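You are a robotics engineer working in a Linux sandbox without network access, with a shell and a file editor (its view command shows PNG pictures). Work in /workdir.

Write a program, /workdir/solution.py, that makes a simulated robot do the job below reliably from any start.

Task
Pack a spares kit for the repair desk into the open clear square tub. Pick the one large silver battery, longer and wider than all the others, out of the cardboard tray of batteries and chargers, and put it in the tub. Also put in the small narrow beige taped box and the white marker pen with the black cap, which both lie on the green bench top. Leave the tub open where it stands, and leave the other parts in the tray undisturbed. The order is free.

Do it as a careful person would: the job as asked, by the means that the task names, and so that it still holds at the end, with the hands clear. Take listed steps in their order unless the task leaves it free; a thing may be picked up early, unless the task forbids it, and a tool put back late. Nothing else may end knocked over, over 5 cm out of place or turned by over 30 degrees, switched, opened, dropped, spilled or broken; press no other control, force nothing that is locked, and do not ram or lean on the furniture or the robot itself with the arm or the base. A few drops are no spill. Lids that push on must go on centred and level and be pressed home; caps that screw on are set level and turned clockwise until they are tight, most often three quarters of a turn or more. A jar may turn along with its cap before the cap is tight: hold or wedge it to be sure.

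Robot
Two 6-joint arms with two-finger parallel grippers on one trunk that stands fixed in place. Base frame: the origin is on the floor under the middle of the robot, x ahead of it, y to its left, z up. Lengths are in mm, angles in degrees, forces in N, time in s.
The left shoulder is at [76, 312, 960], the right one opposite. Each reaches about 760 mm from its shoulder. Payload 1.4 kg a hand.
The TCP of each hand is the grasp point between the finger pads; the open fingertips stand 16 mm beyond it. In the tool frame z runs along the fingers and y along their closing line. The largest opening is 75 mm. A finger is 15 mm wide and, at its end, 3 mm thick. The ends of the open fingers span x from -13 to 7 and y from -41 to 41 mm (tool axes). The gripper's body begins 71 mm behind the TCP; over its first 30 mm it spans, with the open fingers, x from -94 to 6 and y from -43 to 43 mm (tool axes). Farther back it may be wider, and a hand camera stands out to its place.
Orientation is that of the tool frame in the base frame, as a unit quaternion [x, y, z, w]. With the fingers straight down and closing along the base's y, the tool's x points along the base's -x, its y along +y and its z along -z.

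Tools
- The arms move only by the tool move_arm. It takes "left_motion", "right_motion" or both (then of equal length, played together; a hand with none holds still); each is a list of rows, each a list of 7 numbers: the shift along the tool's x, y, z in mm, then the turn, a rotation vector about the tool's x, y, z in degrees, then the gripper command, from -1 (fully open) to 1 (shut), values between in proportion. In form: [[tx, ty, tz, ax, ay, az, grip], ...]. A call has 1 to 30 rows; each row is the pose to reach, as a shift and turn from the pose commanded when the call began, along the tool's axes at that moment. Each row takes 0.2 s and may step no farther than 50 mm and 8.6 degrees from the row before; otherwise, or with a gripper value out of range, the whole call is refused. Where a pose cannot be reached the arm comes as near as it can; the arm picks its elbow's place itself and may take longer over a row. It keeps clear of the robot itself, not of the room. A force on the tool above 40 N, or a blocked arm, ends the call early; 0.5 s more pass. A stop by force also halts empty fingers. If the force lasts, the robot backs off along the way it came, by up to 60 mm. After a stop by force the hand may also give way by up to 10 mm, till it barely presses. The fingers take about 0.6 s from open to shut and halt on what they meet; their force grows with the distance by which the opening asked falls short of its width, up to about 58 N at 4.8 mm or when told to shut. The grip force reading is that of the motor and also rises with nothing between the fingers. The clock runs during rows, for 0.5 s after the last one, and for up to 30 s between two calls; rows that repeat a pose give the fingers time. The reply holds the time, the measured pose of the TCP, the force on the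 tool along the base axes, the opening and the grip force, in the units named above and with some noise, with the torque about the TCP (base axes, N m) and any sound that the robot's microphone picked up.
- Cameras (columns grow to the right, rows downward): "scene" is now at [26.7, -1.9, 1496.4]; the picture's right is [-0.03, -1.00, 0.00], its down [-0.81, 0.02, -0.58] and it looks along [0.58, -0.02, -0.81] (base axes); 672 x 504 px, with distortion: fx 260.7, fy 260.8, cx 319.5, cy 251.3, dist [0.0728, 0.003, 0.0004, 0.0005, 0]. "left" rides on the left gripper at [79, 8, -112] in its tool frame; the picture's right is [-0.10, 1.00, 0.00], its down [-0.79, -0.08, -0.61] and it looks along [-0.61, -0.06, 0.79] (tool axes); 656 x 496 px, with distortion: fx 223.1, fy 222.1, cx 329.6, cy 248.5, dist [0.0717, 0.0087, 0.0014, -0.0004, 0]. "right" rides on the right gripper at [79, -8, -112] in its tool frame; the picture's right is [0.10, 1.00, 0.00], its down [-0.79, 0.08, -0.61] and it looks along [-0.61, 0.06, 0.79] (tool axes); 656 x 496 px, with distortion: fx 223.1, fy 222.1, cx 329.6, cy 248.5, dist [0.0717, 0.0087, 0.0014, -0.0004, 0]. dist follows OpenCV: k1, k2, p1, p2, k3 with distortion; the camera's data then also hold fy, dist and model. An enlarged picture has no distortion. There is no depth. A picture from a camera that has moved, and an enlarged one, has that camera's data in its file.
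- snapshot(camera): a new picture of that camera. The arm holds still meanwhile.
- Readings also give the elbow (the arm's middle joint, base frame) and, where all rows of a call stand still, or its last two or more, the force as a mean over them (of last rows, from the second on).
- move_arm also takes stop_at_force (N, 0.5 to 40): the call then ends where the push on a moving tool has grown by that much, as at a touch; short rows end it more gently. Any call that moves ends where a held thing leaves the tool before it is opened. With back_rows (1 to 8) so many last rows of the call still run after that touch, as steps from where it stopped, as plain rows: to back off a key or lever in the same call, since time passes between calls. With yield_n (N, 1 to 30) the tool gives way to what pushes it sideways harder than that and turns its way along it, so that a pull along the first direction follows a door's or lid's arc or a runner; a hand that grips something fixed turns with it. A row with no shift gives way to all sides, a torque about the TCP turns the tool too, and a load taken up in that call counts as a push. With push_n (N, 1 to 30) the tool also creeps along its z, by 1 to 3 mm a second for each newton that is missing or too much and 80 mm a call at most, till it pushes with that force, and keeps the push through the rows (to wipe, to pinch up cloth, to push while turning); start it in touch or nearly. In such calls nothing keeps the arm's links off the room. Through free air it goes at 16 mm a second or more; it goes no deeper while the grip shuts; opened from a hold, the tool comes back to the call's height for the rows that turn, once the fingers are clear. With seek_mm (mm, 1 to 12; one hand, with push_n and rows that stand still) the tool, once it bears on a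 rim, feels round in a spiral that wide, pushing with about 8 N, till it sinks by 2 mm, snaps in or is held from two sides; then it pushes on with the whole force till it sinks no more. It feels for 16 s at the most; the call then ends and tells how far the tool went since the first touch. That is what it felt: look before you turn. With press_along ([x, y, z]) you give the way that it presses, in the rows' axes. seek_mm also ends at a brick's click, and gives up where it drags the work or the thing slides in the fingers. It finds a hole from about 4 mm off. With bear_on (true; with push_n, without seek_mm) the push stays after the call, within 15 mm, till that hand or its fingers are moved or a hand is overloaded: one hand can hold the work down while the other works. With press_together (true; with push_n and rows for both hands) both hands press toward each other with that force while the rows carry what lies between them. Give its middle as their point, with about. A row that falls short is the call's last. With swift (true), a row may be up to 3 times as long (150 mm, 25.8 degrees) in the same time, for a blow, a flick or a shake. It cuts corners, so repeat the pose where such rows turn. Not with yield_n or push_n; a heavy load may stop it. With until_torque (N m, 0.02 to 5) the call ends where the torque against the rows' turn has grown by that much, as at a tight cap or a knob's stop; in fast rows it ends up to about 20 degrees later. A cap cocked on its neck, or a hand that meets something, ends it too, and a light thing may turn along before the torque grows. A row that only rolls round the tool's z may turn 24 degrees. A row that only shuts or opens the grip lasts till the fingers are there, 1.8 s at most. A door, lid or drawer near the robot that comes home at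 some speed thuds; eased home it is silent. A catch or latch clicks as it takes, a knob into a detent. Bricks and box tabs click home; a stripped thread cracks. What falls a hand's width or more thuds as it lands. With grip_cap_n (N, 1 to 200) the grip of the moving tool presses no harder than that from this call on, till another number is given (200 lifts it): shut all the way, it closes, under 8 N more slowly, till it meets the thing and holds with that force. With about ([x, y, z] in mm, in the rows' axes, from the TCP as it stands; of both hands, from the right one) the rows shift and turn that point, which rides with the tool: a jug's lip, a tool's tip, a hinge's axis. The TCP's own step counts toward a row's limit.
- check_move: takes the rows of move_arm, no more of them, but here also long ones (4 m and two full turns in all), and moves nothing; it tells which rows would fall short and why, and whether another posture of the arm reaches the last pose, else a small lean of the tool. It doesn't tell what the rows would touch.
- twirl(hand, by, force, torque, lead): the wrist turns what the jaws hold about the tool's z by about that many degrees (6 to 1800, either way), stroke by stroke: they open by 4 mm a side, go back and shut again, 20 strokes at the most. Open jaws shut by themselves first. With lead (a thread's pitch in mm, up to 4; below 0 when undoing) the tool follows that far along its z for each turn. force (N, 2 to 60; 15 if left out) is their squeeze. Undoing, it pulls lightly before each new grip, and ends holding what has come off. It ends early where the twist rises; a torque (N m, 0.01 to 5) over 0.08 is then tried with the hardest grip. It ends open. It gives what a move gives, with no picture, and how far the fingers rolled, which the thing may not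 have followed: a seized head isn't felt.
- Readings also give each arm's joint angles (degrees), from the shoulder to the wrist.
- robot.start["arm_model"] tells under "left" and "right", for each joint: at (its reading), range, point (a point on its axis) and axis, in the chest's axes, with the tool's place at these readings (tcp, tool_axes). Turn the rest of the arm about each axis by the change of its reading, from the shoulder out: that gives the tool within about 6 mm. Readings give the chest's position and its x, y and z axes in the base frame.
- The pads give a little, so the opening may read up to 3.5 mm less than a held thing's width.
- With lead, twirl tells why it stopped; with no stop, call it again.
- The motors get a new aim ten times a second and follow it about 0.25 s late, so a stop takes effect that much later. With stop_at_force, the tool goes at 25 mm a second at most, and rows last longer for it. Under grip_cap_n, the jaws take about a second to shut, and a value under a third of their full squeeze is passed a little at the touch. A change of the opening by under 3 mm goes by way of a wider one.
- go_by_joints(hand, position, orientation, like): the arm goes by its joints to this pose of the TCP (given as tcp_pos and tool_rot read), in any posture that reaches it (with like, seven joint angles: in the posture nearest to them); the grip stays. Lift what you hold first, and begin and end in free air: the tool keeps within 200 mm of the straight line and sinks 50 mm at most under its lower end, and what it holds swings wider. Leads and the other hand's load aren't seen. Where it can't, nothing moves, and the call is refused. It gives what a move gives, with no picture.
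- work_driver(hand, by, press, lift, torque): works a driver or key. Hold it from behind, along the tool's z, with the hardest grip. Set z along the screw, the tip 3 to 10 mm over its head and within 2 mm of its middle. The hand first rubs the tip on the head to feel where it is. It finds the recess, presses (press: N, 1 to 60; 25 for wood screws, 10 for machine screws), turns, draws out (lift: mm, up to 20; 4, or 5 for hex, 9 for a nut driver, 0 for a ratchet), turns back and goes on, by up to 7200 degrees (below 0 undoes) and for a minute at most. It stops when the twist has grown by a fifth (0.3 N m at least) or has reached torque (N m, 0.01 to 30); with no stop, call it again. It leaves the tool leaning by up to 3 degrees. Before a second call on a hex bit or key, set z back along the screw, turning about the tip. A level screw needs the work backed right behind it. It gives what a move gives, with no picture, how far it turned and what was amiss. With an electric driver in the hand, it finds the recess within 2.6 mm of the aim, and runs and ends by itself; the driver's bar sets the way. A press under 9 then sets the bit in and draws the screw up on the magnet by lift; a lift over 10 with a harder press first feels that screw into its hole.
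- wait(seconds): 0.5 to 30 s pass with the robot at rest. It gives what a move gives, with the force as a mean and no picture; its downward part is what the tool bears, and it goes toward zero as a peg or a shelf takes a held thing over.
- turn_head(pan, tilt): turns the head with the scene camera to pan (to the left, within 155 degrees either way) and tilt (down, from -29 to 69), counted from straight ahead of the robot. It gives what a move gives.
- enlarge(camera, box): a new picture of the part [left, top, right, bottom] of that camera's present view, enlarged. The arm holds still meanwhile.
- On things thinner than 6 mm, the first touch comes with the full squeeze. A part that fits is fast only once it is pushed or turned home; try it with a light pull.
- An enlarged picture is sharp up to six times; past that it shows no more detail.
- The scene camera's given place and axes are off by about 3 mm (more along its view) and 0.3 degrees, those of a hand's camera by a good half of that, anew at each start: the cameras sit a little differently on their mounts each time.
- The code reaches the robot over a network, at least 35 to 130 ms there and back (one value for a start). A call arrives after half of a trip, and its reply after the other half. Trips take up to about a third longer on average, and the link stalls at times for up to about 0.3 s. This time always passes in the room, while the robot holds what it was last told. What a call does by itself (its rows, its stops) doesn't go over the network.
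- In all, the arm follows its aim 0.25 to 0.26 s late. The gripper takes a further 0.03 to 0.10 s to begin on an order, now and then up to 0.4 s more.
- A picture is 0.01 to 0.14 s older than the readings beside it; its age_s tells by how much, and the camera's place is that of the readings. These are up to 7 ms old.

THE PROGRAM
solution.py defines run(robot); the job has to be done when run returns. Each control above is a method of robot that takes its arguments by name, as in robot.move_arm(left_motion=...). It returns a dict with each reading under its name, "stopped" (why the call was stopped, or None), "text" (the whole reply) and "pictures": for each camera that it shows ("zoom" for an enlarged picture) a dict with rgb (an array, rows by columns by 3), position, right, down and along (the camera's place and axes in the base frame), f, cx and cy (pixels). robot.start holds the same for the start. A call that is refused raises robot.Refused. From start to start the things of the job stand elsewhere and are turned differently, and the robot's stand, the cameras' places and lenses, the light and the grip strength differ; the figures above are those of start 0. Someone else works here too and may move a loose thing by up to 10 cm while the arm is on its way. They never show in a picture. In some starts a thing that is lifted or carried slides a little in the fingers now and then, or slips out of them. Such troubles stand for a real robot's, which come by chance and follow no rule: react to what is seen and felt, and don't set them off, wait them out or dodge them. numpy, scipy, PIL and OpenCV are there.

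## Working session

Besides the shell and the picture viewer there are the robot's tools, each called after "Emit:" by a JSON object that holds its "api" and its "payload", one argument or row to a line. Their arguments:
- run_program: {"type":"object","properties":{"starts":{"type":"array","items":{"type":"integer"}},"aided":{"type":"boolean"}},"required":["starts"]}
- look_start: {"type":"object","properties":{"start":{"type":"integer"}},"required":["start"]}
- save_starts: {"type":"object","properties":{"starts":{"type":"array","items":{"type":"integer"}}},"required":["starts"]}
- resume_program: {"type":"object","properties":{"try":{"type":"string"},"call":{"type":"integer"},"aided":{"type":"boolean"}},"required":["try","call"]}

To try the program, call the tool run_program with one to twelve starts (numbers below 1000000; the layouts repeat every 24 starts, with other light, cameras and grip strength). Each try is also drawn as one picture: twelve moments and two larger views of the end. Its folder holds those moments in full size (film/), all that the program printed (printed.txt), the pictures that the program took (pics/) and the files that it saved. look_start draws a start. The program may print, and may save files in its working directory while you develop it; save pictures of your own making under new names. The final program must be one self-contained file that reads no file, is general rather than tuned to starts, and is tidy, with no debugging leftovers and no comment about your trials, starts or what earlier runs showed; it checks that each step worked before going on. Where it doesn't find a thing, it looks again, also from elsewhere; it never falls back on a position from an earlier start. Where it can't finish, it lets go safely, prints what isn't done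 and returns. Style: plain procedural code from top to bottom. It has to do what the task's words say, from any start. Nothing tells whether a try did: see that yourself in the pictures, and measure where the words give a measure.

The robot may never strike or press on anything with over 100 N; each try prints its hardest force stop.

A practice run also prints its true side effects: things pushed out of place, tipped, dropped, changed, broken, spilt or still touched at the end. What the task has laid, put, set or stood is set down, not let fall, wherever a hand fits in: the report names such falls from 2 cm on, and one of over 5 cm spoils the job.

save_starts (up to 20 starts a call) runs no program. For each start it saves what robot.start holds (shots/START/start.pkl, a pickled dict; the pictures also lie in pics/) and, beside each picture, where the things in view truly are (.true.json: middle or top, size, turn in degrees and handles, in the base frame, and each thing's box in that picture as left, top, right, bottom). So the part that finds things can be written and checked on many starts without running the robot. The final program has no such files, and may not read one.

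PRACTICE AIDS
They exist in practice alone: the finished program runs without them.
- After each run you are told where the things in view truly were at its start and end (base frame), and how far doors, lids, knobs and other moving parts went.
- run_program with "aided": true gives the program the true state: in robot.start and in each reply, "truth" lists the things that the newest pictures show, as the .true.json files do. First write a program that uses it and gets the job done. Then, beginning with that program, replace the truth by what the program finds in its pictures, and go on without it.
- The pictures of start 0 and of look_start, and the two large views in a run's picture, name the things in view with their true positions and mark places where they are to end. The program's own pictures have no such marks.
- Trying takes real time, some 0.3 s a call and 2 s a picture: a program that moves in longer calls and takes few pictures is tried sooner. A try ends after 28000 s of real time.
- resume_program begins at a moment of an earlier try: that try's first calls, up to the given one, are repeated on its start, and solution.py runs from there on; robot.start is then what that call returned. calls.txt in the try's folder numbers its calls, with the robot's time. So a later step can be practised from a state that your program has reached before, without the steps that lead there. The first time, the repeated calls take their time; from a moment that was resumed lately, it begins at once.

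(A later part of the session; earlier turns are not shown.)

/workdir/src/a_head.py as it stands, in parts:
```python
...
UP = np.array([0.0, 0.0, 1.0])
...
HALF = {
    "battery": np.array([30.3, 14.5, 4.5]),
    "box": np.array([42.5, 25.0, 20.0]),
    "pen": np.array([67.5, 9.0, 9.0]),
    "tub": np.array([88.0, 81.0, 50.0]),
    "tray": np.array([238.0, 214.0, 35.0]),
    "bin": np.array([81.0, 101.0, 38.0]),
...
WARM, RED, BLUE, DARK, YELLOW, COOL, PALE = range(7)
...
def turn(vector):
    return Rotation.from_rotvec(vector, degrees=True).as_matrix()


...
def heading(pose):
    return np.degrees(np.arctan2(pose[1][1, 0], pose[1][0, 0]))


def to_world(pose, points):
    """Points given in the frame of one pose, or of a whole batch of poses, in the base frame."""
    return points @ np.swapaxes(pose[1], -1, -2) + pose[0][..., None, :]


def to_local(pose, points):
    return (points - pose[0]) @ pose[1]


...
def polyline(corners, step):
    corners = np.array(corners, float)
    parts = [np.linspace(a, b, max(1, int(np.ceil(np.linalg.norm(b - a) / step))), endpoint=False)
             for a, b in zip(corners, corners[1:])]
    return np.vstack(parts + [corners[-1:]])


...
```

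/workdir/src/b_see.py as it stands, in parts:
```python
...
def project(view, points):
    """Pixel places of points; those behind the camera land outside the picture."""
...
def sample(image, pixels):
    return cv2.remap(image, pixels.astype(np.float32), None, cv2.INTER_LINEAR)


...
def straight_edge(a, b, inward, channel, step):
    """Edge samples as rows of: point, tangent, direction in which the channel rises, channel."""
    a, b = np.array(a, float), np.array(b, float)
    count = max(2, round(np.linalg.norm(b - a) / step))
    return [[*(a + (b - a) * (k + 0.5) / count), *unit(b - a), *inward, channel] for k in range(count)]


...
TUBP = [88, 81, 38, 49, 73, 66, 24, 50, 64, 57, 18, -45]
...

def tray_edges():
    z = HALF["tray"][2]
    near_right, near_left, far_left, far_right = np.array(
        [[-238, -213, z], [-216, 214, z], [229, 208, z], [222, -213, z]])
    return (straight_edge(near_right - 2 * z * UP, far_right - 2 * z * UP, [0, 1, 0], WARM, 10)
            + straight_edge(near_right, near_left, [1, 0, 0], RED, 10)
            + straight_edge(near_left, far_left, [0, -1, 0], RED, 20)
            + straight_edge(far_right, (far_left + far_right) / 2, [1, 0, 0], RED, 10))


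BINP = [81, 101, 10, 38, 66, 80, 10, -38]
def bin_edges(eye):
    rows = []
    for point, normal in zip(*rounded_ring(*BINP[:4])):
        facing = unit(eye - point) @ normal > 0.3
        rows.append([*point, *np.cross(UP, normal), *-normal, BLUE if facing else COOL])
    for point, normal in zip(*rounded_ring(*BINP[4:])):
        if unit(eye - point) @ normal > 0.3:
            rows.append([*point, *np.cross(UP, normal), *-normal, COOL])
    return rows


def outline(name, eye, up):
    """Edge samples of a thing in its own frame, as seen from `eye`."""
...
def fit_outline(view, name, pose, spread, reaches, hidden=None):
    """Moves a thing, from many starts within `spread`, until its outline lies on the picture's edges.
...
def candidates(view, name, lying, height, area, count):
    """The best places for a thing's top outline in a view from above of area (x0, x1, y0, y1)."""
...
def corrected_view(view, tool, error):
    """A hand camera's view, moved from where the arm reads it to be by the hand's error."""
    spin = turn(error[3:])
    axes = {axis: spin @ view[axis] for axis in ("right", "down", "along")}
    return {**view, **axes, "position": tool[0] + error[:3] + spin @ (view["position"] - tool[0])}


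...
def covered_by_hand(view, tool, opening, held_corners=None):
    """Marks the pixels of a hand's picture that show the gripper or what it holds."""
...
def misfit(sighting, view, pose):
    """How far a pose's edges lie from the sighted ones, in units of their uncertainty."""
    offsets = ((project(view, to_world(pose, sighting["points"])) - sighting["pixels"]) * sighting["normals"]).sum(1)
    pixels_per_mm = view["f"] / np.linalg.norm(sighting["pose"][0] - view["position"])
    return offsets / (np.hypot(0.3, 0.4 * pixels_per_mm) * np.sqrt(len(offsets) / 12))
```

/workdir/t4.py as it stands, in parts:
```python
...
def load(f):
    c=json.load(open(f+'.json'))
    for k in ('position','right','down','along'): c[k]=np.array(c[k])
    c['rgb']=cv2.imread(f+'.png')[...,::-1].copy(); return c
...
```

```bash
cd /workdir && cat t7.py t9.py mk.py; nproc; ls runs; ls shots/0
```

```text
import pickle,glob,time,sys
exec(open('src/a_head.py').read()+open('src/b_see.py').read())
np.set_printoptions(precision=1,suppress=True,linewidth=200)
N={'battery':'large battery','box':'narrow taped box','pen':'marker pen','tub':'clear kit tub'}
def tpose(T,n):
    t=T[N[n]]; M=turn(t['yaw']*UP); return np.array(t['centre'])-(16.5*M[:,0] if n=='battery' else 0),M
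if __name__=='__main__':
  for n,zi,h,area in (('battery',0,730,(280,860,60,660)),('box',1,740,(250,820,-400,200)),('pen',1,729,(250,820,-400,200)),('tub',1,770,(250,880,-400,240)),('tray',0,755,(250,880,40,680)),('bin',0,761,(280,900,60,660))):
    for f in sorted(glob.glob('runs/00[45]*/data.pkl')):
        D=pickle.load(open(f,'rb')); v=D['zoom'][zi]; t0=time.time()
        C=candidates(v,n,np.eye(3),h,area,3); t1=time.time()
        R=[fit_outline(v,n,c,[2,2,0,0,0,2],[1.5,0]) for c in C]
        tp=tpose(D['truth'],n if n in N else 'battery')
        print(n,f[9:16],' | '.join(f'{s:.2f} {(p[0]-tp[0])[:2]} {(heading(p)-heading(tp)+90)%180-90:.1f}' for s,p in R),f'{t1-t0:.1f} {time.time()-t1:.1f}')
from t7 import *
out=[]
for f in sorted(glob.glob('runs/00[45]*/data.pkl')):
    D=pickle.load(open(f,'rb')); v=D['zoom'][0]; b=fit_outline(v,'battery',candidates(v,'battery',np.eye(3),730,(520,680,300,480),1)[0],[2,2,0,0,0,2],[6,3])
    print(f,end=' ')
    for n,h in (('tray',755),('bin',762)):
        s=max((fit_outline(v,n,c,[6,6,0,0,0,1],[10,3]) for c in candidates(v,n,np.eye(3),h,(250,900,40,680),6)),key=lambda s:s['match']); print(n,round(s['match'],2),s['pose'][0]-b['pose'][0],round(heading(s['pose']),1),end=' ')
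    print()
    for h in D['hand']:
        n=[k for k in N if k in h['tag']]
        if not n: continue
        n=n[0]; v=h['cam']; tool=(h['p'],Rotation.from_quat(h['q']).as_matrix()); tp=tpose({**D['truth'],**{t['name']:t for t in h['truth']}},n)
        if n=='battery': tp=(tp[0]-[0,0,1],turn(2*UP)@tp[1])
        hid=covered_by_hand(v,tool,h['w']); t0=time.time()
        if n=='tub': s=fit_outline(v,n,tp,[9,9,7,3.5,3.5,3.5],[50,25,10,4],hid)
        else:
            r=HALF[n][0]+50; x,y,z=tp[0]
            s=max((fit_outline(v,n,c,[4,4,6,3,3,3],[12,5,3],hid) for c in candidates(v,n,np.eye(3),z,(x-r,x+r,y-r,y+r),2)),key=lambda s:s['match'])
        if s['match']==0: print('  none',n); continue
        r=least_squares(lambda e:np.r_[misfit(s,corrected_view(v,tool,e),tp),e/[6,6,6,3.5,3.5,3.5]],np.zeros(6))
        if n=='tub': print('  ',h['hand'][0],n,f"{s['match']:.2f}",r.x,np.sqrt(np.diag(np.linalg.inv(r.jac.T@r.jac))),f'{r.cost:.1f} {time.time()-t0:.1f}')
        out.append((n,s,hid,tool,r.x,f))
pickle.dump(out,open('fits.pkl','wb'))
ims=[]
for n,s,hid,*_ in out:
    if n!='tub': continue
    v=s['view']; im=v['rgb'][...,::-1].copy(); im[hid>0]=im[hid>0]//2+[60,0,0]
    for u in project(v,to_world(s['pose'],outline(n,to_local(s['pose'],v['position']),UP)[0])): cv2.circle(im,(int(u[0]*8),int(u[1]*8)),8,(0,0,255),-1,shift=3)
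    ims.append(im[:260,80:580])
ims=ims[:16]
cv2.imwrite('v/a.png',np.vstack([np.hstack(ims[i:i+4]) for i in range(0,len(ims),4)]))
import sys,cv2,numpy as np
out=sys.argv[1]; nc=int(sys.argv[2]); fs=sys.argv[3:]
ims=[cv2.imread(f) for f in fs]
h,w=ims[0].shape[:2]
if w*nc>2000: s=2000/(w*nc); w=int(w*s); h=int(h*s)
ims=[cv2.resize(i,(w,h),interpolation=cv2.INTER_AREA) for i in ims]
for i,f in zip(ims,fs): cv2.putText(i,f.replace('runs/','').replace('pics/','')[-32:],(3,14),0,0.45,(0,255,255),1)
while len(ims)%nc: ims.append(ims[0]*0)
cv2.imwrite(out,np.vstack([np.hstack(ims[i:i+nc]) for i in range(0,len(ims),nc)]))
2
002_start0
003_start0
004_start1
004_start2
005_start11
005_start14
005_start17
005_start3
005_start4
005_start6
pics
start.pkl
```

View /workdir/start0/pics/000_scene.png

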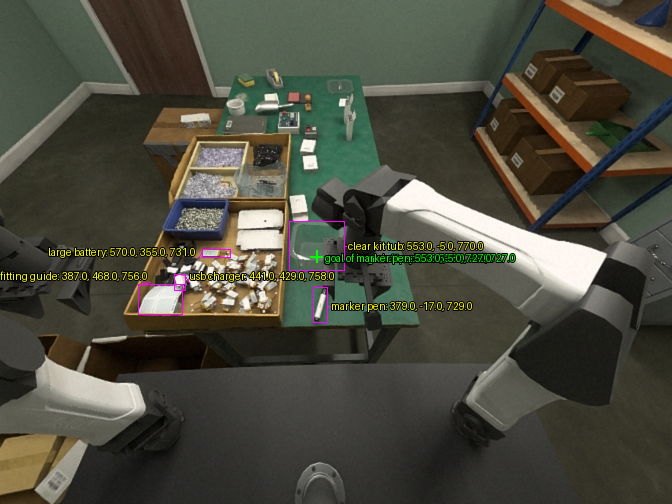

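```bash
cd /workdir && cat > t10.py <<'E'
from t7 import *
ims=[]
for f in sorted(glob.glob('runs/00[45]*/data.pkl')):
    D=pickle.load(open(f,'rb')); v=D['zoom'][0]
    b=fit_outline(v,'battery',candidates(v,'battery',np.eye(3),730,(520,680,300,480),1)[0],[2,2,0,0,0,2],[6,3])
    im=v['rgb'][...,::-1].copy()
    for n,pose in (('tray',(b['pose'][0]*[1,1,0]+[-27,-50,755],np.eye(3))),):
        for u in project(v,to_world(pose,outline(n,to_local(pose,v['position']),UP)[0])): cv2.circle(im,(int(u[0]*8),int(u[1]*8)),8,(0,0,255),-1,shift=3)
    cv2.putText(im,f,(3,14),0,0.45,(0,255,255),1)
    ims.append(im)
cv2.imwrite('v/a.png',np.vstack([np.hstack(ims[i:i+2]) for i in (2,4)]))
E
python3 t10.py; cat summ.py | head -30; python3 - <<'E'
import json
for s in range(20):
    th={}
    for c in ['scene','left','right']:
        for t in json.load(open(f'/workdir/shots/{s}/pics/000_{c}.true.json'))['things']: th[t['name']]=t
    if s==0: print(list(th))
    print(s,*[(k.split()[-1],[round(x) for x in th[k]['centre'][:2]],round(th[k]['yaw'])) for k in ('large battery','clear kit tub','narrow taped box','marker pen') if k in th])
E
```

```text
import json,pickle,glob,sys
import numpy as np
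for s in range(20):
    th={}
    for c in ['scene','left','right']:
        for t in json.load(open(f'shots/{s}/pics/000_{c}.true.json'))['things']:
            th[t['name']]=t
    d=pickle.load(open(f'shots/{s}/start.pkl','rb'))
    print(s, d['left_tcp_pos'],d['right_tcp_pos'],d['head pan, tilt'] if 'head pan, tilt' in d else '')
    for n,t in th.items():
        if 'leaflet' in n and n!='kit leaflet': continue
        print('   ',n,t['centre'],t.get('size'),t.get('yaw'),t.get('tilt'),t.get('foot_top_z'))
print(d.keys())
for k,v in d.items():
    if k!='pictures': print(k,v)
print({k:(v if k!='rgb' else v.shape) for k,v in d['pictures']['scene'].items()})
['large battery', 'clear kit tub', 'narrow taped box', 'marker pen', 'kit leaflet', 'folded leaflet', 'fitting guide', 'usb charger']
0 ('battery', [570, 355], -92) ('tub', [553, -5], 85) ('box', [524, -165], -51) ('pen', [379, -17], -16)
1 ('battery', [570, 406], -92) ('tub', [639, 40], -176) ('box', [516, -103], -171) ('pen', [434, -3], -32)
2 ('battery', [620, 355], -92) ('tub', [675, -8], -16) ('box', [380, -182], 116) ('pen', [477, -35], 160)
3 ('battery', [620, 355], -92) ('tub', [660, 4], -3) ('box', [534, -161], -8) ('pen', [399, -22], -178)
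4 ('battery', [570, 355], -92) ('tub', [560, -24], 6) ('box', [468, -260], -37) ('pen', [346, 23], 95)
5 ('battery', [620, 355], -92) ('tub', [579, -4], -4) ('box', [562, -259], -125) ('pen', [418, -46], 48)
6 ('battery', [570, 405], -92) ('tub', [597, 35], -21) ('box', [394, -38], -15) ('pen', [351, 112], -165)
7 ('battery', [620, 355], -92) ('tub', [655, -42], -3) ('box', [422, -152], 73) ('pen', [471, 12], 102)
8 ('battery', [620, 356], -92) ('tub', [654, -54], 96) ('box', [484, -268], 140) ('pen', [465, -29], -141)
9 ('battery', [570, 405], -92) ('tub', [560, 34], -172) ('box', [438, -224], 39) ('pen', [382, 54], -87)
10 ('battery', [620, 356], -92) ('tub', [633, -7], 173) ('box', [457, -158], 62) ('pen', [369, -42], -102)
11 ('battery', [570, 355], -92) ('tub', [574, 3], 7) ('box', [377, -234], 142) ('pen', [359, 27], -144)
12 ('battery', [570, 355], -92) ('tub', [600, 5], 180) ('box', [587, -139], 43) ('pen', [403, -34], -165)
13 ('battery', [620, 355], -92) ('tub', [587, -21], -91) ('box', [403, -204], 71) ('pen', [458, -35], 80)
14 ('battery', [620, 405], -92) ('tub', [647, 43], -165) ('box', [556, -181], 30) ('pen', [450, 35], -58)
15 ('battery', [570, 356], -92) ('tub', [612, -20], -167) ('box', [567, -199], 103) ('pen', [426, -8], -149)
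16 ('battery', [620, 355], -92) ('tub', [672, -14], -21) ('box', [571, -280], 7) ('pen', [487, 29], -34)
17 ('battery', [620, 355], -92) ('tub', [686, -16], -102) ('box', [522, -159], 72) ('pen', [460, 44], 156)
18 ('battery', [570, 406], -92) ('tub', [608, 41], 101) ('box', [389, -160], 35) ('pen', [379, 14], -134)
19 ('battery', [570, 405], -92) ('tub', [619, 44], -87) ('box', [368, -86], 133) ('pen', [372, 97], -163)
```

View /workdir/v/a.png

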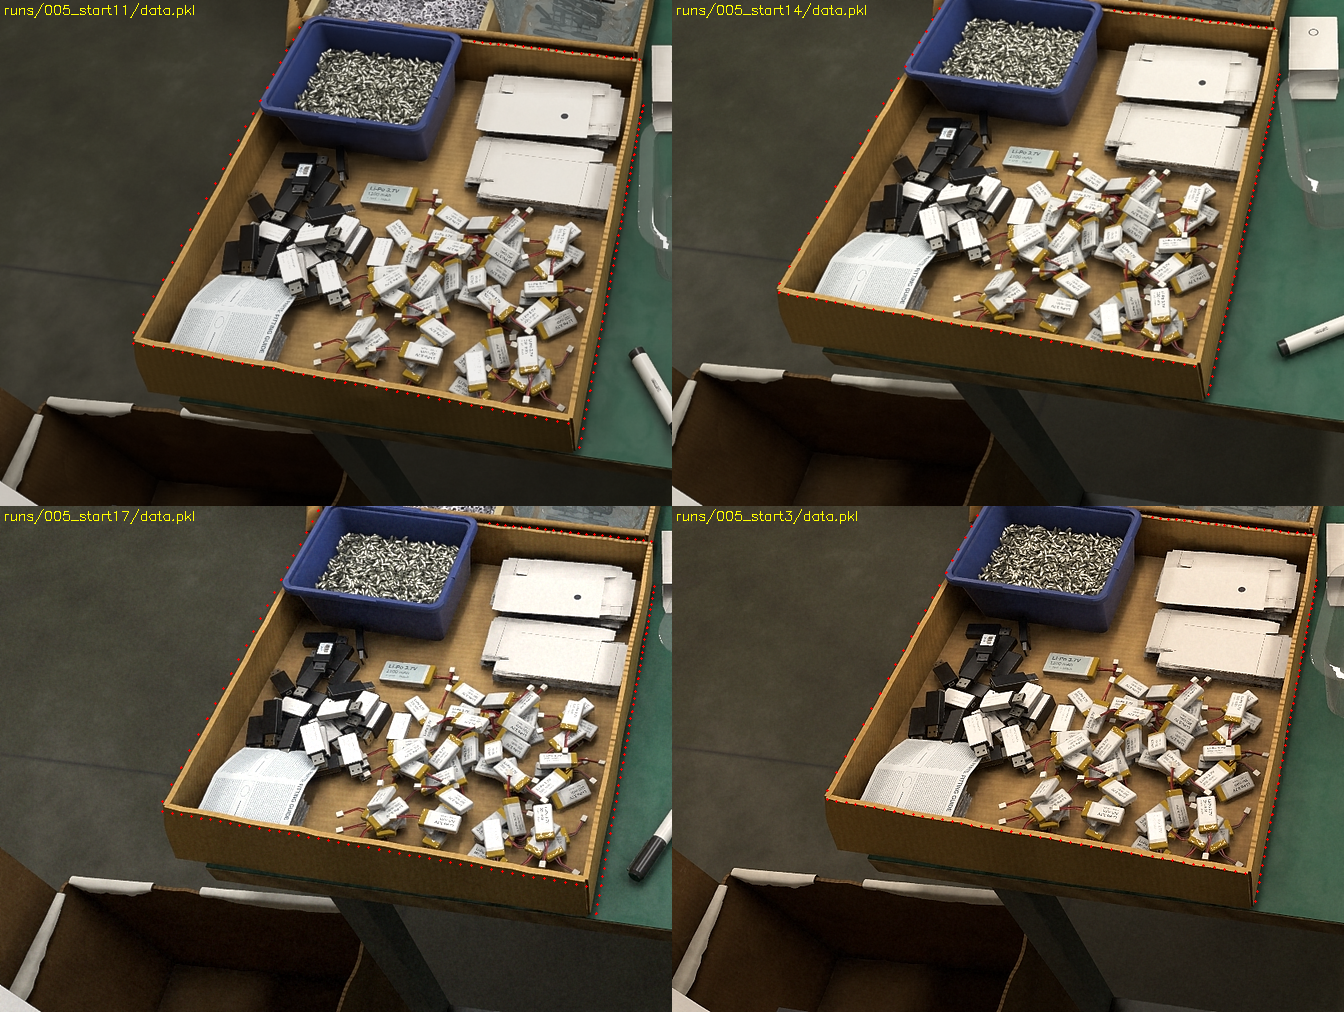

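```bash
cd /workdir && cat > t10.py <<'E'
from t7 import *
import t7
Ds=[pickle.load(open(f,'rb')) for f in sorted(glob.glob('runs/00[45]*/data.pkl'))]
ims=[]
for D in Ds[5:6]+Ds[3:4]:
    v=D['zoom'][0]
    b=fit_outline(v,'battery',candidates(v,'battery',np.eye(3),730,(520,680,300,480),1)[0],[2,2,0,0,0,2],[6,3])['pose'][0]
    c=b[:2]+[-27,-50]
    row=[]
    for z in (720,790,805):
        xs=c[0]+np.arange(300,-300,-1.); ys=c[1]+np.arange(280,-280,-1.)
        g=np.stack(np.meshgrid(xs,ys,[z],indexing='ij'),-1)[:,:,0]
        im=sample(v['rgb'],project(v,g))[...,::-1].copy(); im=(255*(im/255)**0.7).astype(np.uint8)
        for k in range(-250,251,50):
            im[300-k,::4]=(0,255,255); im[::4,280-k]=(0,255,255)
        row.append(im)
    ims.append(np.hstack(row))
cv2.imwrite('v/a.png',np.vstack(ims))
E
python3 t10.py
```

```text
(no output)
```

View /workdir/v/a.png

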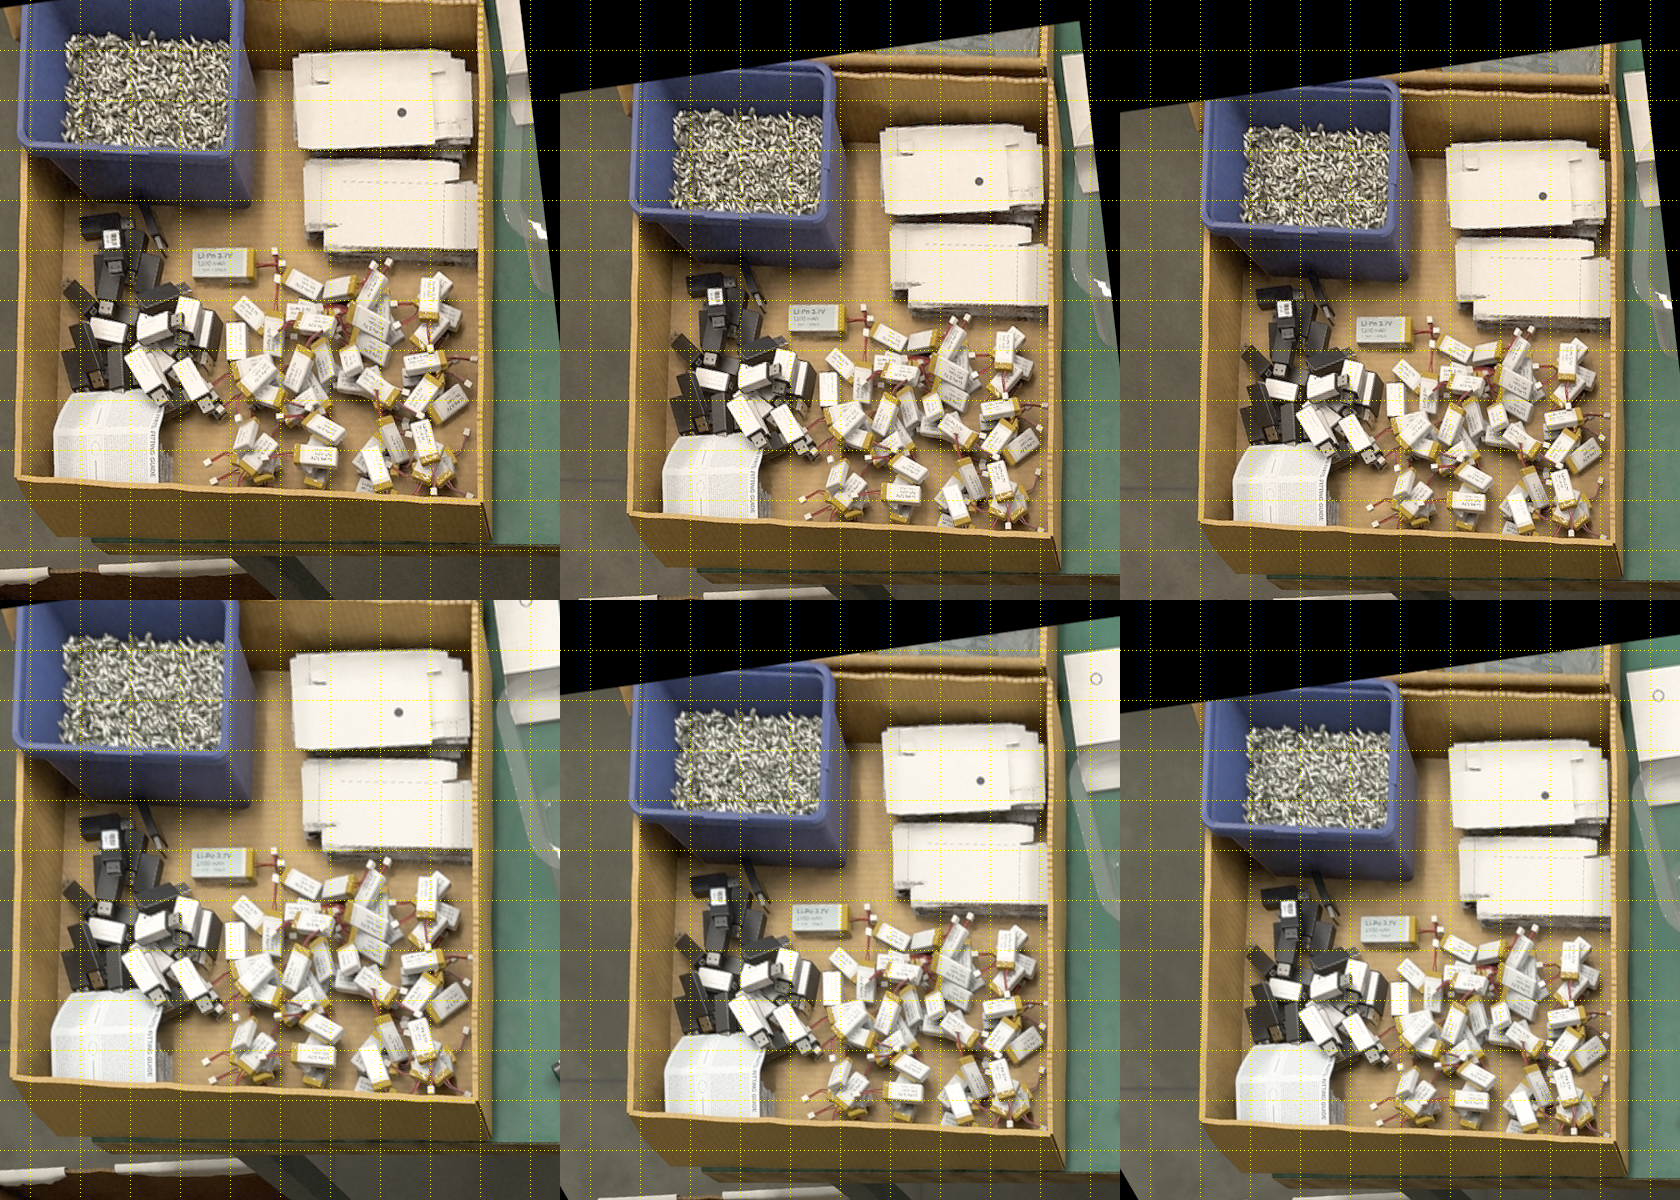

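```bash
cd /workdir && cat > t10.py <<'E'
from t7 import *
import t7
Ds=[pickle.load(open(f,'rb')) for f in sorted(glob.glob('runs/00[45]*/data.pkl'))]
ims=[]
for D in [Ds[k] for k in (5,3,6)]:
    v=D['zoom'][0]
    B=fit_outline(v,'battery',candidates(v,'battery',np.eye(3),730,(520,680,300,480),1)[0],[2,2,0,0,0,2],[6,3])['pose']
    b=B[0]; c=b[:2]+[-27,-50]
    row=[]
    for h in D['hand'][:2]:
        hv=h['cam']; tool=(h['p'],Rotation.from_quat(h['q']).as_matrix()); hid=covered_by_hand(hv,tool,h['w']); x,y,z=b; r=80
        s=max((fit_outline(hv,'battery',k,[4,4,6,3,3,3],[12,5,3],hid) for k in candidates(hv,'battery',np.eye(3),z,(x-r,x+r,y-r,y+r),2)),key=lambda s:s['match'])
        h['s']=s; h['tool']=tool
    Bt=(B[0],B[1]@turn([0,-3,0]))
    e=least_squares(lambda e:np.concatenate([misfit(h['s'],corrected_view(h['cam'],h['tool'],e),Bt) for h in D['hand'][:2]]+[e/[8,8,8,3.5,3.5,3.5]]),np.zeros(6)).x; print(e)
    for h in D['hand'][:2]:
        hv=corrected_view(h['cam'],h['tool'],e); im=hv['rgb'][...,::-1].copy(); im=(255*(im/255)**0.7).astype(np.uint8)
        for z,col,P in ((790,(0,255,0),[[88,208],[78,10],[237,5]]),(805,(0,0,255),[[72,196],[62,0],[218,-3]]),(724,(0,255,255),[[97,195],[92,30]])):
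            for u in project(hv,polyline([[*(c+p),z] for p in P],4)): cv2.circle(im,(int(u[0]*8),int(u[1]*8)),8,col,-1,shift=3)
        row.append(im)
    ims.append(np.hstack(row))
cv2.imwrite('v/a.png',np.vstack(ims[:2]))
E
python3 t10.py
```

```text
[ 5.8 11.8 -3.7 -0.4 -0.5  5.6]
[-3.2  2.5 -4.1 -0.6 -0.2  4.5]
[-0.8  5.3 -7.6  0.2  1.3 -0.1]
```

View /workdir/v/a.png

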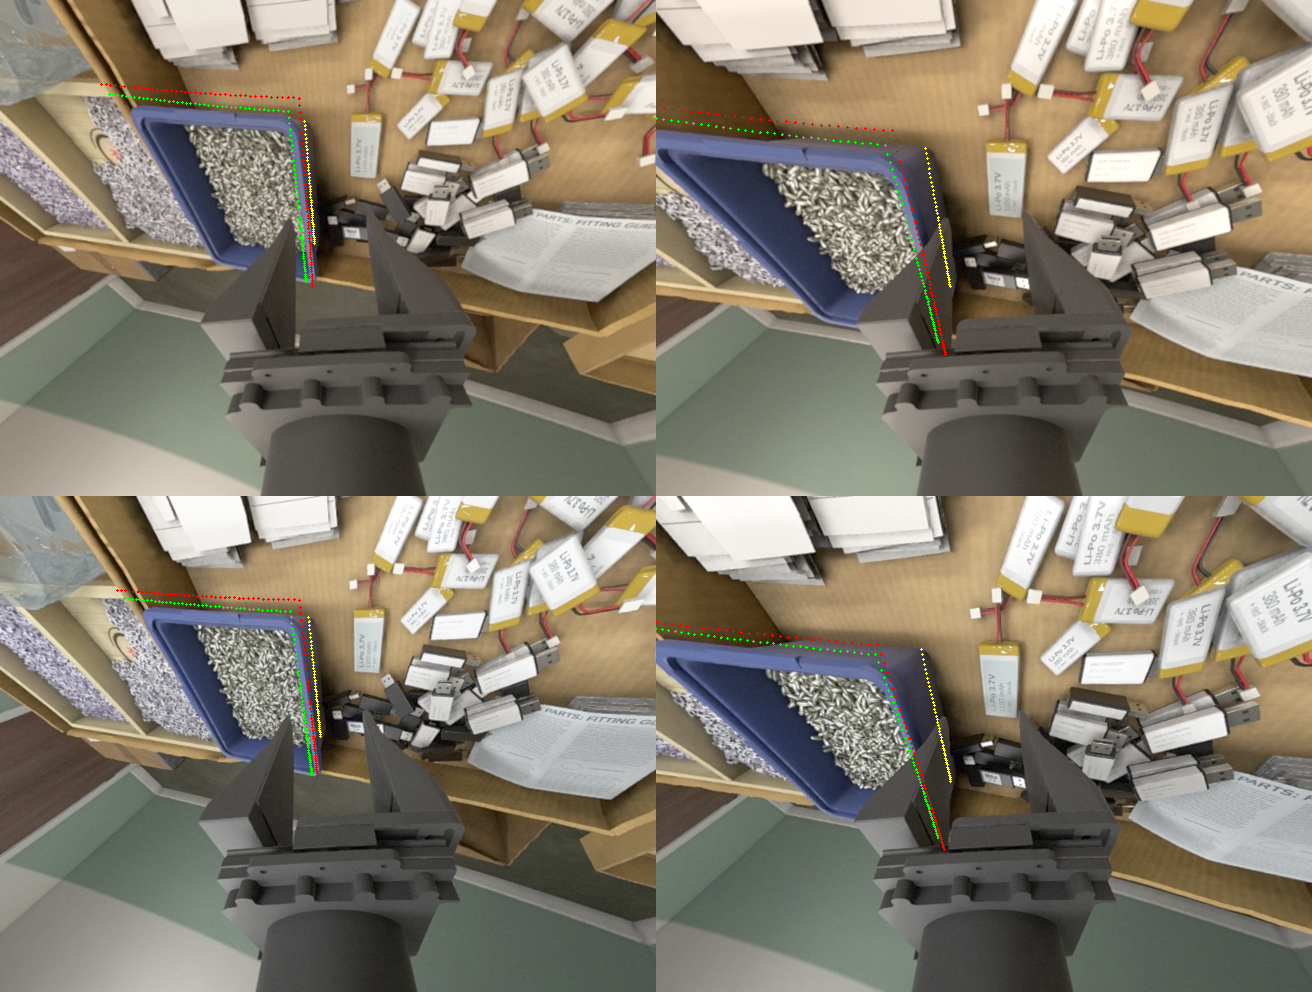

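```bash
cd /workdir && grep -h dq runs/004_start1/printed.txt | cut -c1-150 | head -40; ls runs/004_start1; head -12 runs/004_start1/calls.txt | cut -c1-200
```

```text
l [570. 423. 871.] err [-0.6  0.4  4.3] [-0.  -0.2 -0.4] dq [-0.1 -0.6  0.2  0.2 -0.1 -0.3] F [-13.1, -3.3, -1.6]  
l [570. 423. 871.] err [-0.9 -0.4 -4.3] [ 0.2  0.2 -0.6] dq [ 0.1 -0.3  1.5 -1.   0.3 -0.5] F [6.7, 2.4, 0.7]  
l [570. 423. 871.] err [-0.7 -0.3 -1.7] [-0.4  0.2  0.6] dq [-0.   0.4 -0.4  0.3 -0.3  0.6] F [5.6, 0.7, 1.2]  
l [570. 423. 801.] err [ 0.4 -0.4  6.4] [ 0.1 -0.6  0.5] dq [ 0.  -1.2  0.9 -0.3 -0.1  0.5] F [6.6, 2.0, 0.2]  
l [570. 423. 901.] err [ -2.  -1. -10.] [-0.4  1.   0.1] dq [-0.   0.5  1.2 -0.6 -0.1  0.2] F [10.7, 2.0, -0.1]  
l [619.  50. 880.] err [-1.2  2.   4.6] [ 0.1  0.  -0.3] dq [-0.1 -0.8  0.4  0.4 -0.2 -0.4] F [4.1, -0.5, 2.6]  
l [ 210.  550. 1000.] err [2.2 1.2 0.1] [-0.1  0.3 -0.1] dq [ 0.3  0.7 -0.8  0.3  0.1  0.3] F [-1.1, -1.6, -1.2]  
r [ 516. -103.  900.] err [-1.4 -1.7  1.5] [ 0.4 -0.2  0.1] dq [-0.2 -1.6  2.9 -1.5 -0.4 -0.4] F [7.9, 2.7, 1.9]  
r [ 516. -103.  820.] err [2.4 0.7 5.7] [ 0.5 -0.4 -0. ] dq [-0.1  0.3 -1.9  1.1 -0.3 -0.1] F [-12.2, -5.4, -0.5]  
r [ 516. -103.  900.] err [ 0.5 -0.2 -5.3] [-0.   0.2 -0. ] dq [-0.   0.4  0.5 -0.6 -0.1 -0.1] F [-2.6, -2.0, -0.4]  
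r [434.  -3. 889.] err [ 2.  -1.5 -5.6] [0.1 0.1 0.2] dq [-0.2  0.4  0.5 -0.9 -0.1 -0.5] F [7.9, 5.2, 0.7]  
r [434.  -3. 809.] err [3.5 1.9 6.6] [ 0.9 -1.1  0.2] dq [-0.  -0.9  0.1 -0.6 -0.2 -0.3] F [1.0, -0.4, 1.6]  
r [434.  -3. 770.] err [2.4 1.1 7.1] [ 0.5 -0.6  0.2] dq [-0.  -0.7 -0.2  0.1 -0.2 -0.2] F [-2.3, -1.1, 0.4]  
r [434.  -3. 760.] err [1.9 1.5 4.9] [ 0.5 -0.4  0.2] dq [-0.  -0.4 -0.3  0.1 -0.2 -0.2] F [-2.5, -2.7, 1.1]  
r [434.  -3. 755.] err [0.9 0.9 4.9] [ 0.2 -0.1  0.2] dq [-0.  -0.3 -0.6  0.7 -0.2 -0.2] F [-8.7, -5.7, 1.7]  
r [434.  -3. 750.] err [2.  1.5 7.4] [ 0.4 -0.2  0.2] dq [-0.  -0.5 -0.7  0.8 -0.2 -0.2] F [-1.7, -2.4, 1.2]  
r [434.  -3. 747.] err [3.4 2.6 7.9] [ 0.6 -0.7  0.2] dq [-0.  -0.5 -0.8  0.5 -0.2 -0.2] F [0.5, 0.1, 2.2]  
r [434.  -3. 744.] err [3.4 2.3 8.5] [ 0.5 -0.6  0.2] dq [-0.  -0.6 -0.9  0.6 -0.2 -0.2] F [0.2, -0.9, 1.1]  
r [434.  -3. 741.] err [3.  2.3 8.8] [ 0.5 -0.6  0.2] dq [-0.  -0.8 -0.8  0.6 -0.2 -0.2] F [0.0, -0.8, 1.0]  
r [434.  -3. 738.] err [1.8 1.2 7.1] [ 0.3 -0.2  0.2] dq [-0.  -0.4 -0.8  0.9 -0.2 -0.2] F [-2.4, -1.3, 1.3]  
r [434.  -3. 735.] err [2.4 0.7 6.7] [ 0.3 -0.2  0.1] dq [-0.1 -0.3 -0.9  0.9 -0.2 -0.2] F [-2.1, -1.6, 1.0]  
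r [434.  -3. 732.] err [3.  0.8 7.3] [ 0.3 -0.2  0.1] dq [-0.1 -0.4 -0.9  1.  -0.2 -0.2] F [-3.1, -2.8, 2.1]  
r [434.  -3. 729.] err [ 2.8  1.2 10.1] [ 0.3 -0.2  0.1] dq [-0.1 -0.7 -1.   1.4 -0.2 -0.2] F [-6.5, -4.7, 3.3]  
r [434.  -3. 726.] err [ 2.9  1.1 13.1] [ 0.3 -0.2  0.1] dq [-0.1 -1.1 -1.   1.7 -0.2 -0.2] F [-0.9, -0.6, 5.2]  
r [434.  -3. 723.] err [ 3.   1.1 15.9] [ 0.3 -0.2  0.1] dq [-0.1 -1.4 -1.   2.  -0.2 -0.2] F [-1.9, -0.9, 4.5]  
r [434.  -3. 720.] err [ 2.2  2.  18.9] [ 0.3 -0.2  0.2] dq [-0.  -1.8 -1.   2.4 -0.2 -0.2] F [0.4, 1.0, 4.6]  
r [434.  -3. 715.] err [ 2.3  1.7 23.5] [ 0.3 -0.2  0.2] dq [-0.  -2.3 -1.   2.9 -0.2 -0.2] F [-1.5, -2.0, 7.6]  
r [434.  -3. 730.] err [2.2 1.8 9.2] [ 0.4 -0.2  0.3] dq [-0.  -0.6 -1.   1.2 -0.2 -0.3] F [3.1, 1.2, 2.5]  
r [434.  -3. 740.] err [ 2.4  1.3 -0.2] [ 0.4 -0.2  0.2] dq [-0.1  0.3 -0.5 -0.3 -0.2 -0.3] F [7.0, 3.4, -0.5]  
r [434.  -3. 750.] err [-3.3 -2.3 -9.2] [-0.4  1.   0.2] dq [-0.   1.3 -0.2  0.  -0.2 -0.3] F [3.5, 2.2, -2.0]  
r [434.  -3. 760.] err [-3.7 -3.6 -8.6] [-0.5  1.1  0.2] dq [-0.1  1.1  0.1 -0.  -0.2 -0.3] F [0.5, 0.2, -3.5]  
r [434.  -3. 889.] err [ -1.3  -1.9 -10.7] [-0.4  1.   0.2] dq [-0.1  0.7  1.3 -0.9 -0.2 -0.3] F [-3.9, -3.6, -2.0]  
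r [619.  30. 890.] err [-2.   2.2  5.5] [ 0.2 -0.2 -0.1] dq [ 0.3 -0.7  0.3  0.   0.3  0.3] F [-13.7, -7.5, -1.1]  
r [ 230. -500. 1000.] err [ 1.6 -1.6 -2.1] [-0.1  0.  -0.1] dq [ 0.2  0.5 -0.  -0.4  0.1  0.2] F [5.4, -4.2, 2.8]  
calls.txt
data.pkl
film
film.png
pics
printed.txt
solution.py
1 1.8 s go_by_joints
2 2.8 s go_by_joints
3 3.9 s turn_head
4 4.0 s snapshot
5 4.1 s enlarge
6 4.2 s enlarge
7 4.3 s enlarge
8 4.4 s enlarge
9 4.5 s enlarge
10 4.6 s enlarge
11 9.1 s move_arm
12 9.2 s snapshot
```

```bash
cd /workdir && python3 - <<'E'
s=open('src/b_see.py').read()
a=s.index('def tray_edges'); b=s.index('BINP =')
s=s[:a]+'''def tray_edges():
    near_right, near_left, far_right = HALF["tray"] * [[-1, -1, -1], [-1, 1, -1], [1, -1, -1]]
    return (straight_edge(near_right, far_right, [0, 1, 0], WARM, 10)
            + straight_edge(near_right, near_left, [1, 0, 0], WARM, 10))


'''+s[b:]
open('src/b_see.py','w').write(s)
s=open('src/a_head.py').read()
s=s.replace('[238.0, 214.0, 35.0]','[235.0, 212.0, 36.0]')
open('src/a_head.py','w').write(s)
E
cat > t10.py <<'E'
from t7 import *
import t7
Ds=[pickle.load(open(f,'rb')) for f in sorted(glob.glob('runs/00[45]*/data.pkl'))]
for D in Ds:
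    v=D['zoom'][0]
    b=fit_outline(v,'battery',candidates(v,'battery',np.eye(3),730,(520,680,300,480),1)[0],[2,2,0,0,0,2],[6,3])['pose'][0]
    for n,h in (('tray',756),('bin',760)):
        R=sorted((fit_outline(v,n,c,[3,3,0,0,0,2],[6,3]) for c in candidates(v,n,np.eye(3),h,(250,900,40,680),3)),key=lambda s:-s['match']); s=R[0]; D[n]=s['pose']
        print(n,[round(s['match'],2) for s in R],s['pose'][0]-b,round(heading(s['pose']),1),end=' ')
    print()
def sc(): return np.mean([fit_outline(D['zoom'][0],'bin',D['bin'],[3,3,0,0,0,2],[6,3])['match'] for D in Ds])
best=sc()
for it in range(4):
    for k in (0,1,2,4,5,6):
        for d in (-2,2,-1,1):
            while True:
                BINP[k]+=d; c=sc()
                if c>best: best=c
                else: BINP[k]-=d; break
    print(best,BINP)
E
python3 t10.py
```

```text
tray [np.float64(0.83), np.float64(0.66), np.float64(0.46)] [-30.7 -49.9  26. ] -0.3 bin [np.float64(0.52), np.float64(0.38), np.float64(0.34)] [126.5  54.1  30. ] -3.9 
tray [np.float64(0.82), np.float64(0.7), np.float64(0.43)] [-30.9 -50.6  26. ] 0.0 bin [np.float64(0.61), np.float64(0.35), np.float64(0.33)] [127.7  55.   30. ] -2.3 
tray [np.float64(0.83), np.float64(0.68), np.float64(0.45)] [-29.6 -49.2  26. ] -0.2 bin [np.float64(0.48), np.float64(0.36), np.float64(0.33)] [127.4  54.8  30. ] -2.4 
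tray [np.float64(0.82), np.float64(0.71), np.float64(0.45)] [-30.6 -50.3  26. ] -0.2 bin [np.float64(0.61), np.float64(0.34), np.float64(0.31)] [128.5  54.8  30. ] -1.9 
tray [np.float64(0.83), np.float64(0.69), np.float64(0.47)] [-27.4 -47.4  26. ] -0.4 bin [np.float64(0.32), np.float64(0.29), np.float64(0.28)] [111.7  47.5  30. ] 5.0 
tray [np.float64(0.8), np.float64(0.71), np.float64(0.46)] [-31.7 -50.7  26. ] -0.3 bin [np.float64(0.64), np.float64(0.35), np.float64(0.33)] [129.4  54.7  30. ] -2.2 
tray [np.float64(0.83), np.float64(0.69), np.float64(0.48)] [-32.7 -51.6  26. ] -0.2 bin [np.float64(0.6), np.float64(0.39), np.float64(0.34)] [128.2  53.8  30. ] -2.4 
tray [np.float64(0.82), np.float64(0.69), np.float64(0.45)] [-30.8 -50.2  26. ] -0.2 bin [np.float64(0.52), np.float64(0.39), np.float64(0.35)] [127.2  54.9  30. ] -2.0 
0.7667712006741388 [80, 98, 15, 38, 60, 80, 13, -38]
0.7711294187288639 [79, 98, 14, 38, 60, 80, 12, -38]
0.7711294187288639 [79, 98, 14, 38, 60, 80, 12, -38]
0.7711294187288639 [79, 98, 14, 38, 60, 80, 12, -38]
```

```bash
cd /workdir && python3 - <<'E'
s=open('src/b_see.py').read()
s=s.replace("BINP = [81, 101, 10, 38, 66, 80, 10, -38]\n","").replace("*BINP[:4]","79, 98, 14, 38").replace("*BINP[4:]","60, 80, 12, -38")
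open('src/b_see.py','w').write(s)
E
cat > t10.py <<'E'
from t7 import *
Ds=[pickle.load(open(f,'rb')) for f in sorted(glob.glob('runs/00[45]*/data.pkl'))]
F=[(s,hid) for n,s,hid,*_ in pickle.load(open('fits.pkl','rb')) if n=='tub' and s['match']>0.38]
S=[max((fit_outline(D['zoom'][1],'tub',c,[3,3,0,0,0,2],[6,3]) for c in candidates(D['zoom'][1],'tub',np.eye(3),770,(250,880,-400,240),2)),key=lambda s:s['match']) for D in Ds]
def sc(up=False):
    A=[fit_outline(s['view'],'tub',s['pose'],[3,3,0,0,0,2],[3]) for s in S]
    B=[fit_outline(s['view'],'tub',s['pose'],[3,3,3,1,1,1],[5],h) for s,h in F]
    if up:
        for s,a in zip(S+[f[0] for f in F],A+B): s['pose']=a['pose']
        print(np.array([a['match'] for a in A+B])*100)
    return np.mean([a['match'] for a in A+B])
best=sc(1)
for it in range(3):
    for k in (2,3,4,5,6,8,9,10,11,0,1):
        for d in (-2,2,-.5,.5):
            while True:
                TUBP[k]+=d; c=sc()
                if c>best: best=c
                else: TUBP[k]-=d; break
    best=sc(1); print(best,TUBP)
ims=[]
for s,hid in F[:6]:
    v=s['view']; im=cv2.resize(v['rgb'][...,::-1],None,fx=2,fy=2)
    for u in project(v,to_world(s['pose'],outline('tub',to_local(s['pose'],v['position']),UP)[0]))*2+.5: cv2.circle(im,(int(u[0]*8),int(u[1]*8)),10,(0,0,255),-1,shift=3)
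    ims.append(im[:460,260:1060])
cv2.imwrite('v/a.png',np.vstack([np.hstack(ims[i:i+2]) for i in range(0,len(ims),2)]))
E
time python3 t10.py
```

```text
[59.3 57.4 55.8 47.7 43.6 23.1 44.3 44.2 53.2 54.3 42.7 51.2 54.4 48.6 52.3 44.6 49.5 47.7 45.6 39.6 43.1 40.7 41.7]
[61.9 61.7 59.9 50.1 43.8 26.7 44.6 45.3 60.6 56.  49.1 49.6 59.6 52.3 62.4 49.4 49.1 49.5 48.6 41.6 48.5 40.9 45.5]
0.5028528755107586 [88.0, 80.5, 38.0, 50.0, 71.0, 66.0, 22.5, 50, 65.0, 59.5, 20.0, -43.0]
[61.3 61.6 59.5 51.5 46.  27.2 40.  44.9 61.2 60.1 50.5 52.2 60.5 53.9 63.9 53.1 47.9 51.6 53.1 42.1 49.4 42.1 45.8]
0.5127963450425218 [88.0, 80.0, 36.0, 50.0, 70.5, 65.5, 21.5, 50, 65.5, 60.0, 20.0, -43.0]
[61.4 61.8 59.7 51.8 46.2 27.5 40.7 44.8 62.2 60.3 50.  52.8 61.1 53.5 64.2 54.3 48.8 52.4 52.4 42.7 49.9 43.5 45.8]
0.5164126070250487 [88.0, 80.5, 37.0, 50.0, 70.5, 65.5, 22.5, 50, 66.0, 60.0, 20.0, -42.0]
real	0m48.290s
user	0m47.468s
sys	0m0.580s
```

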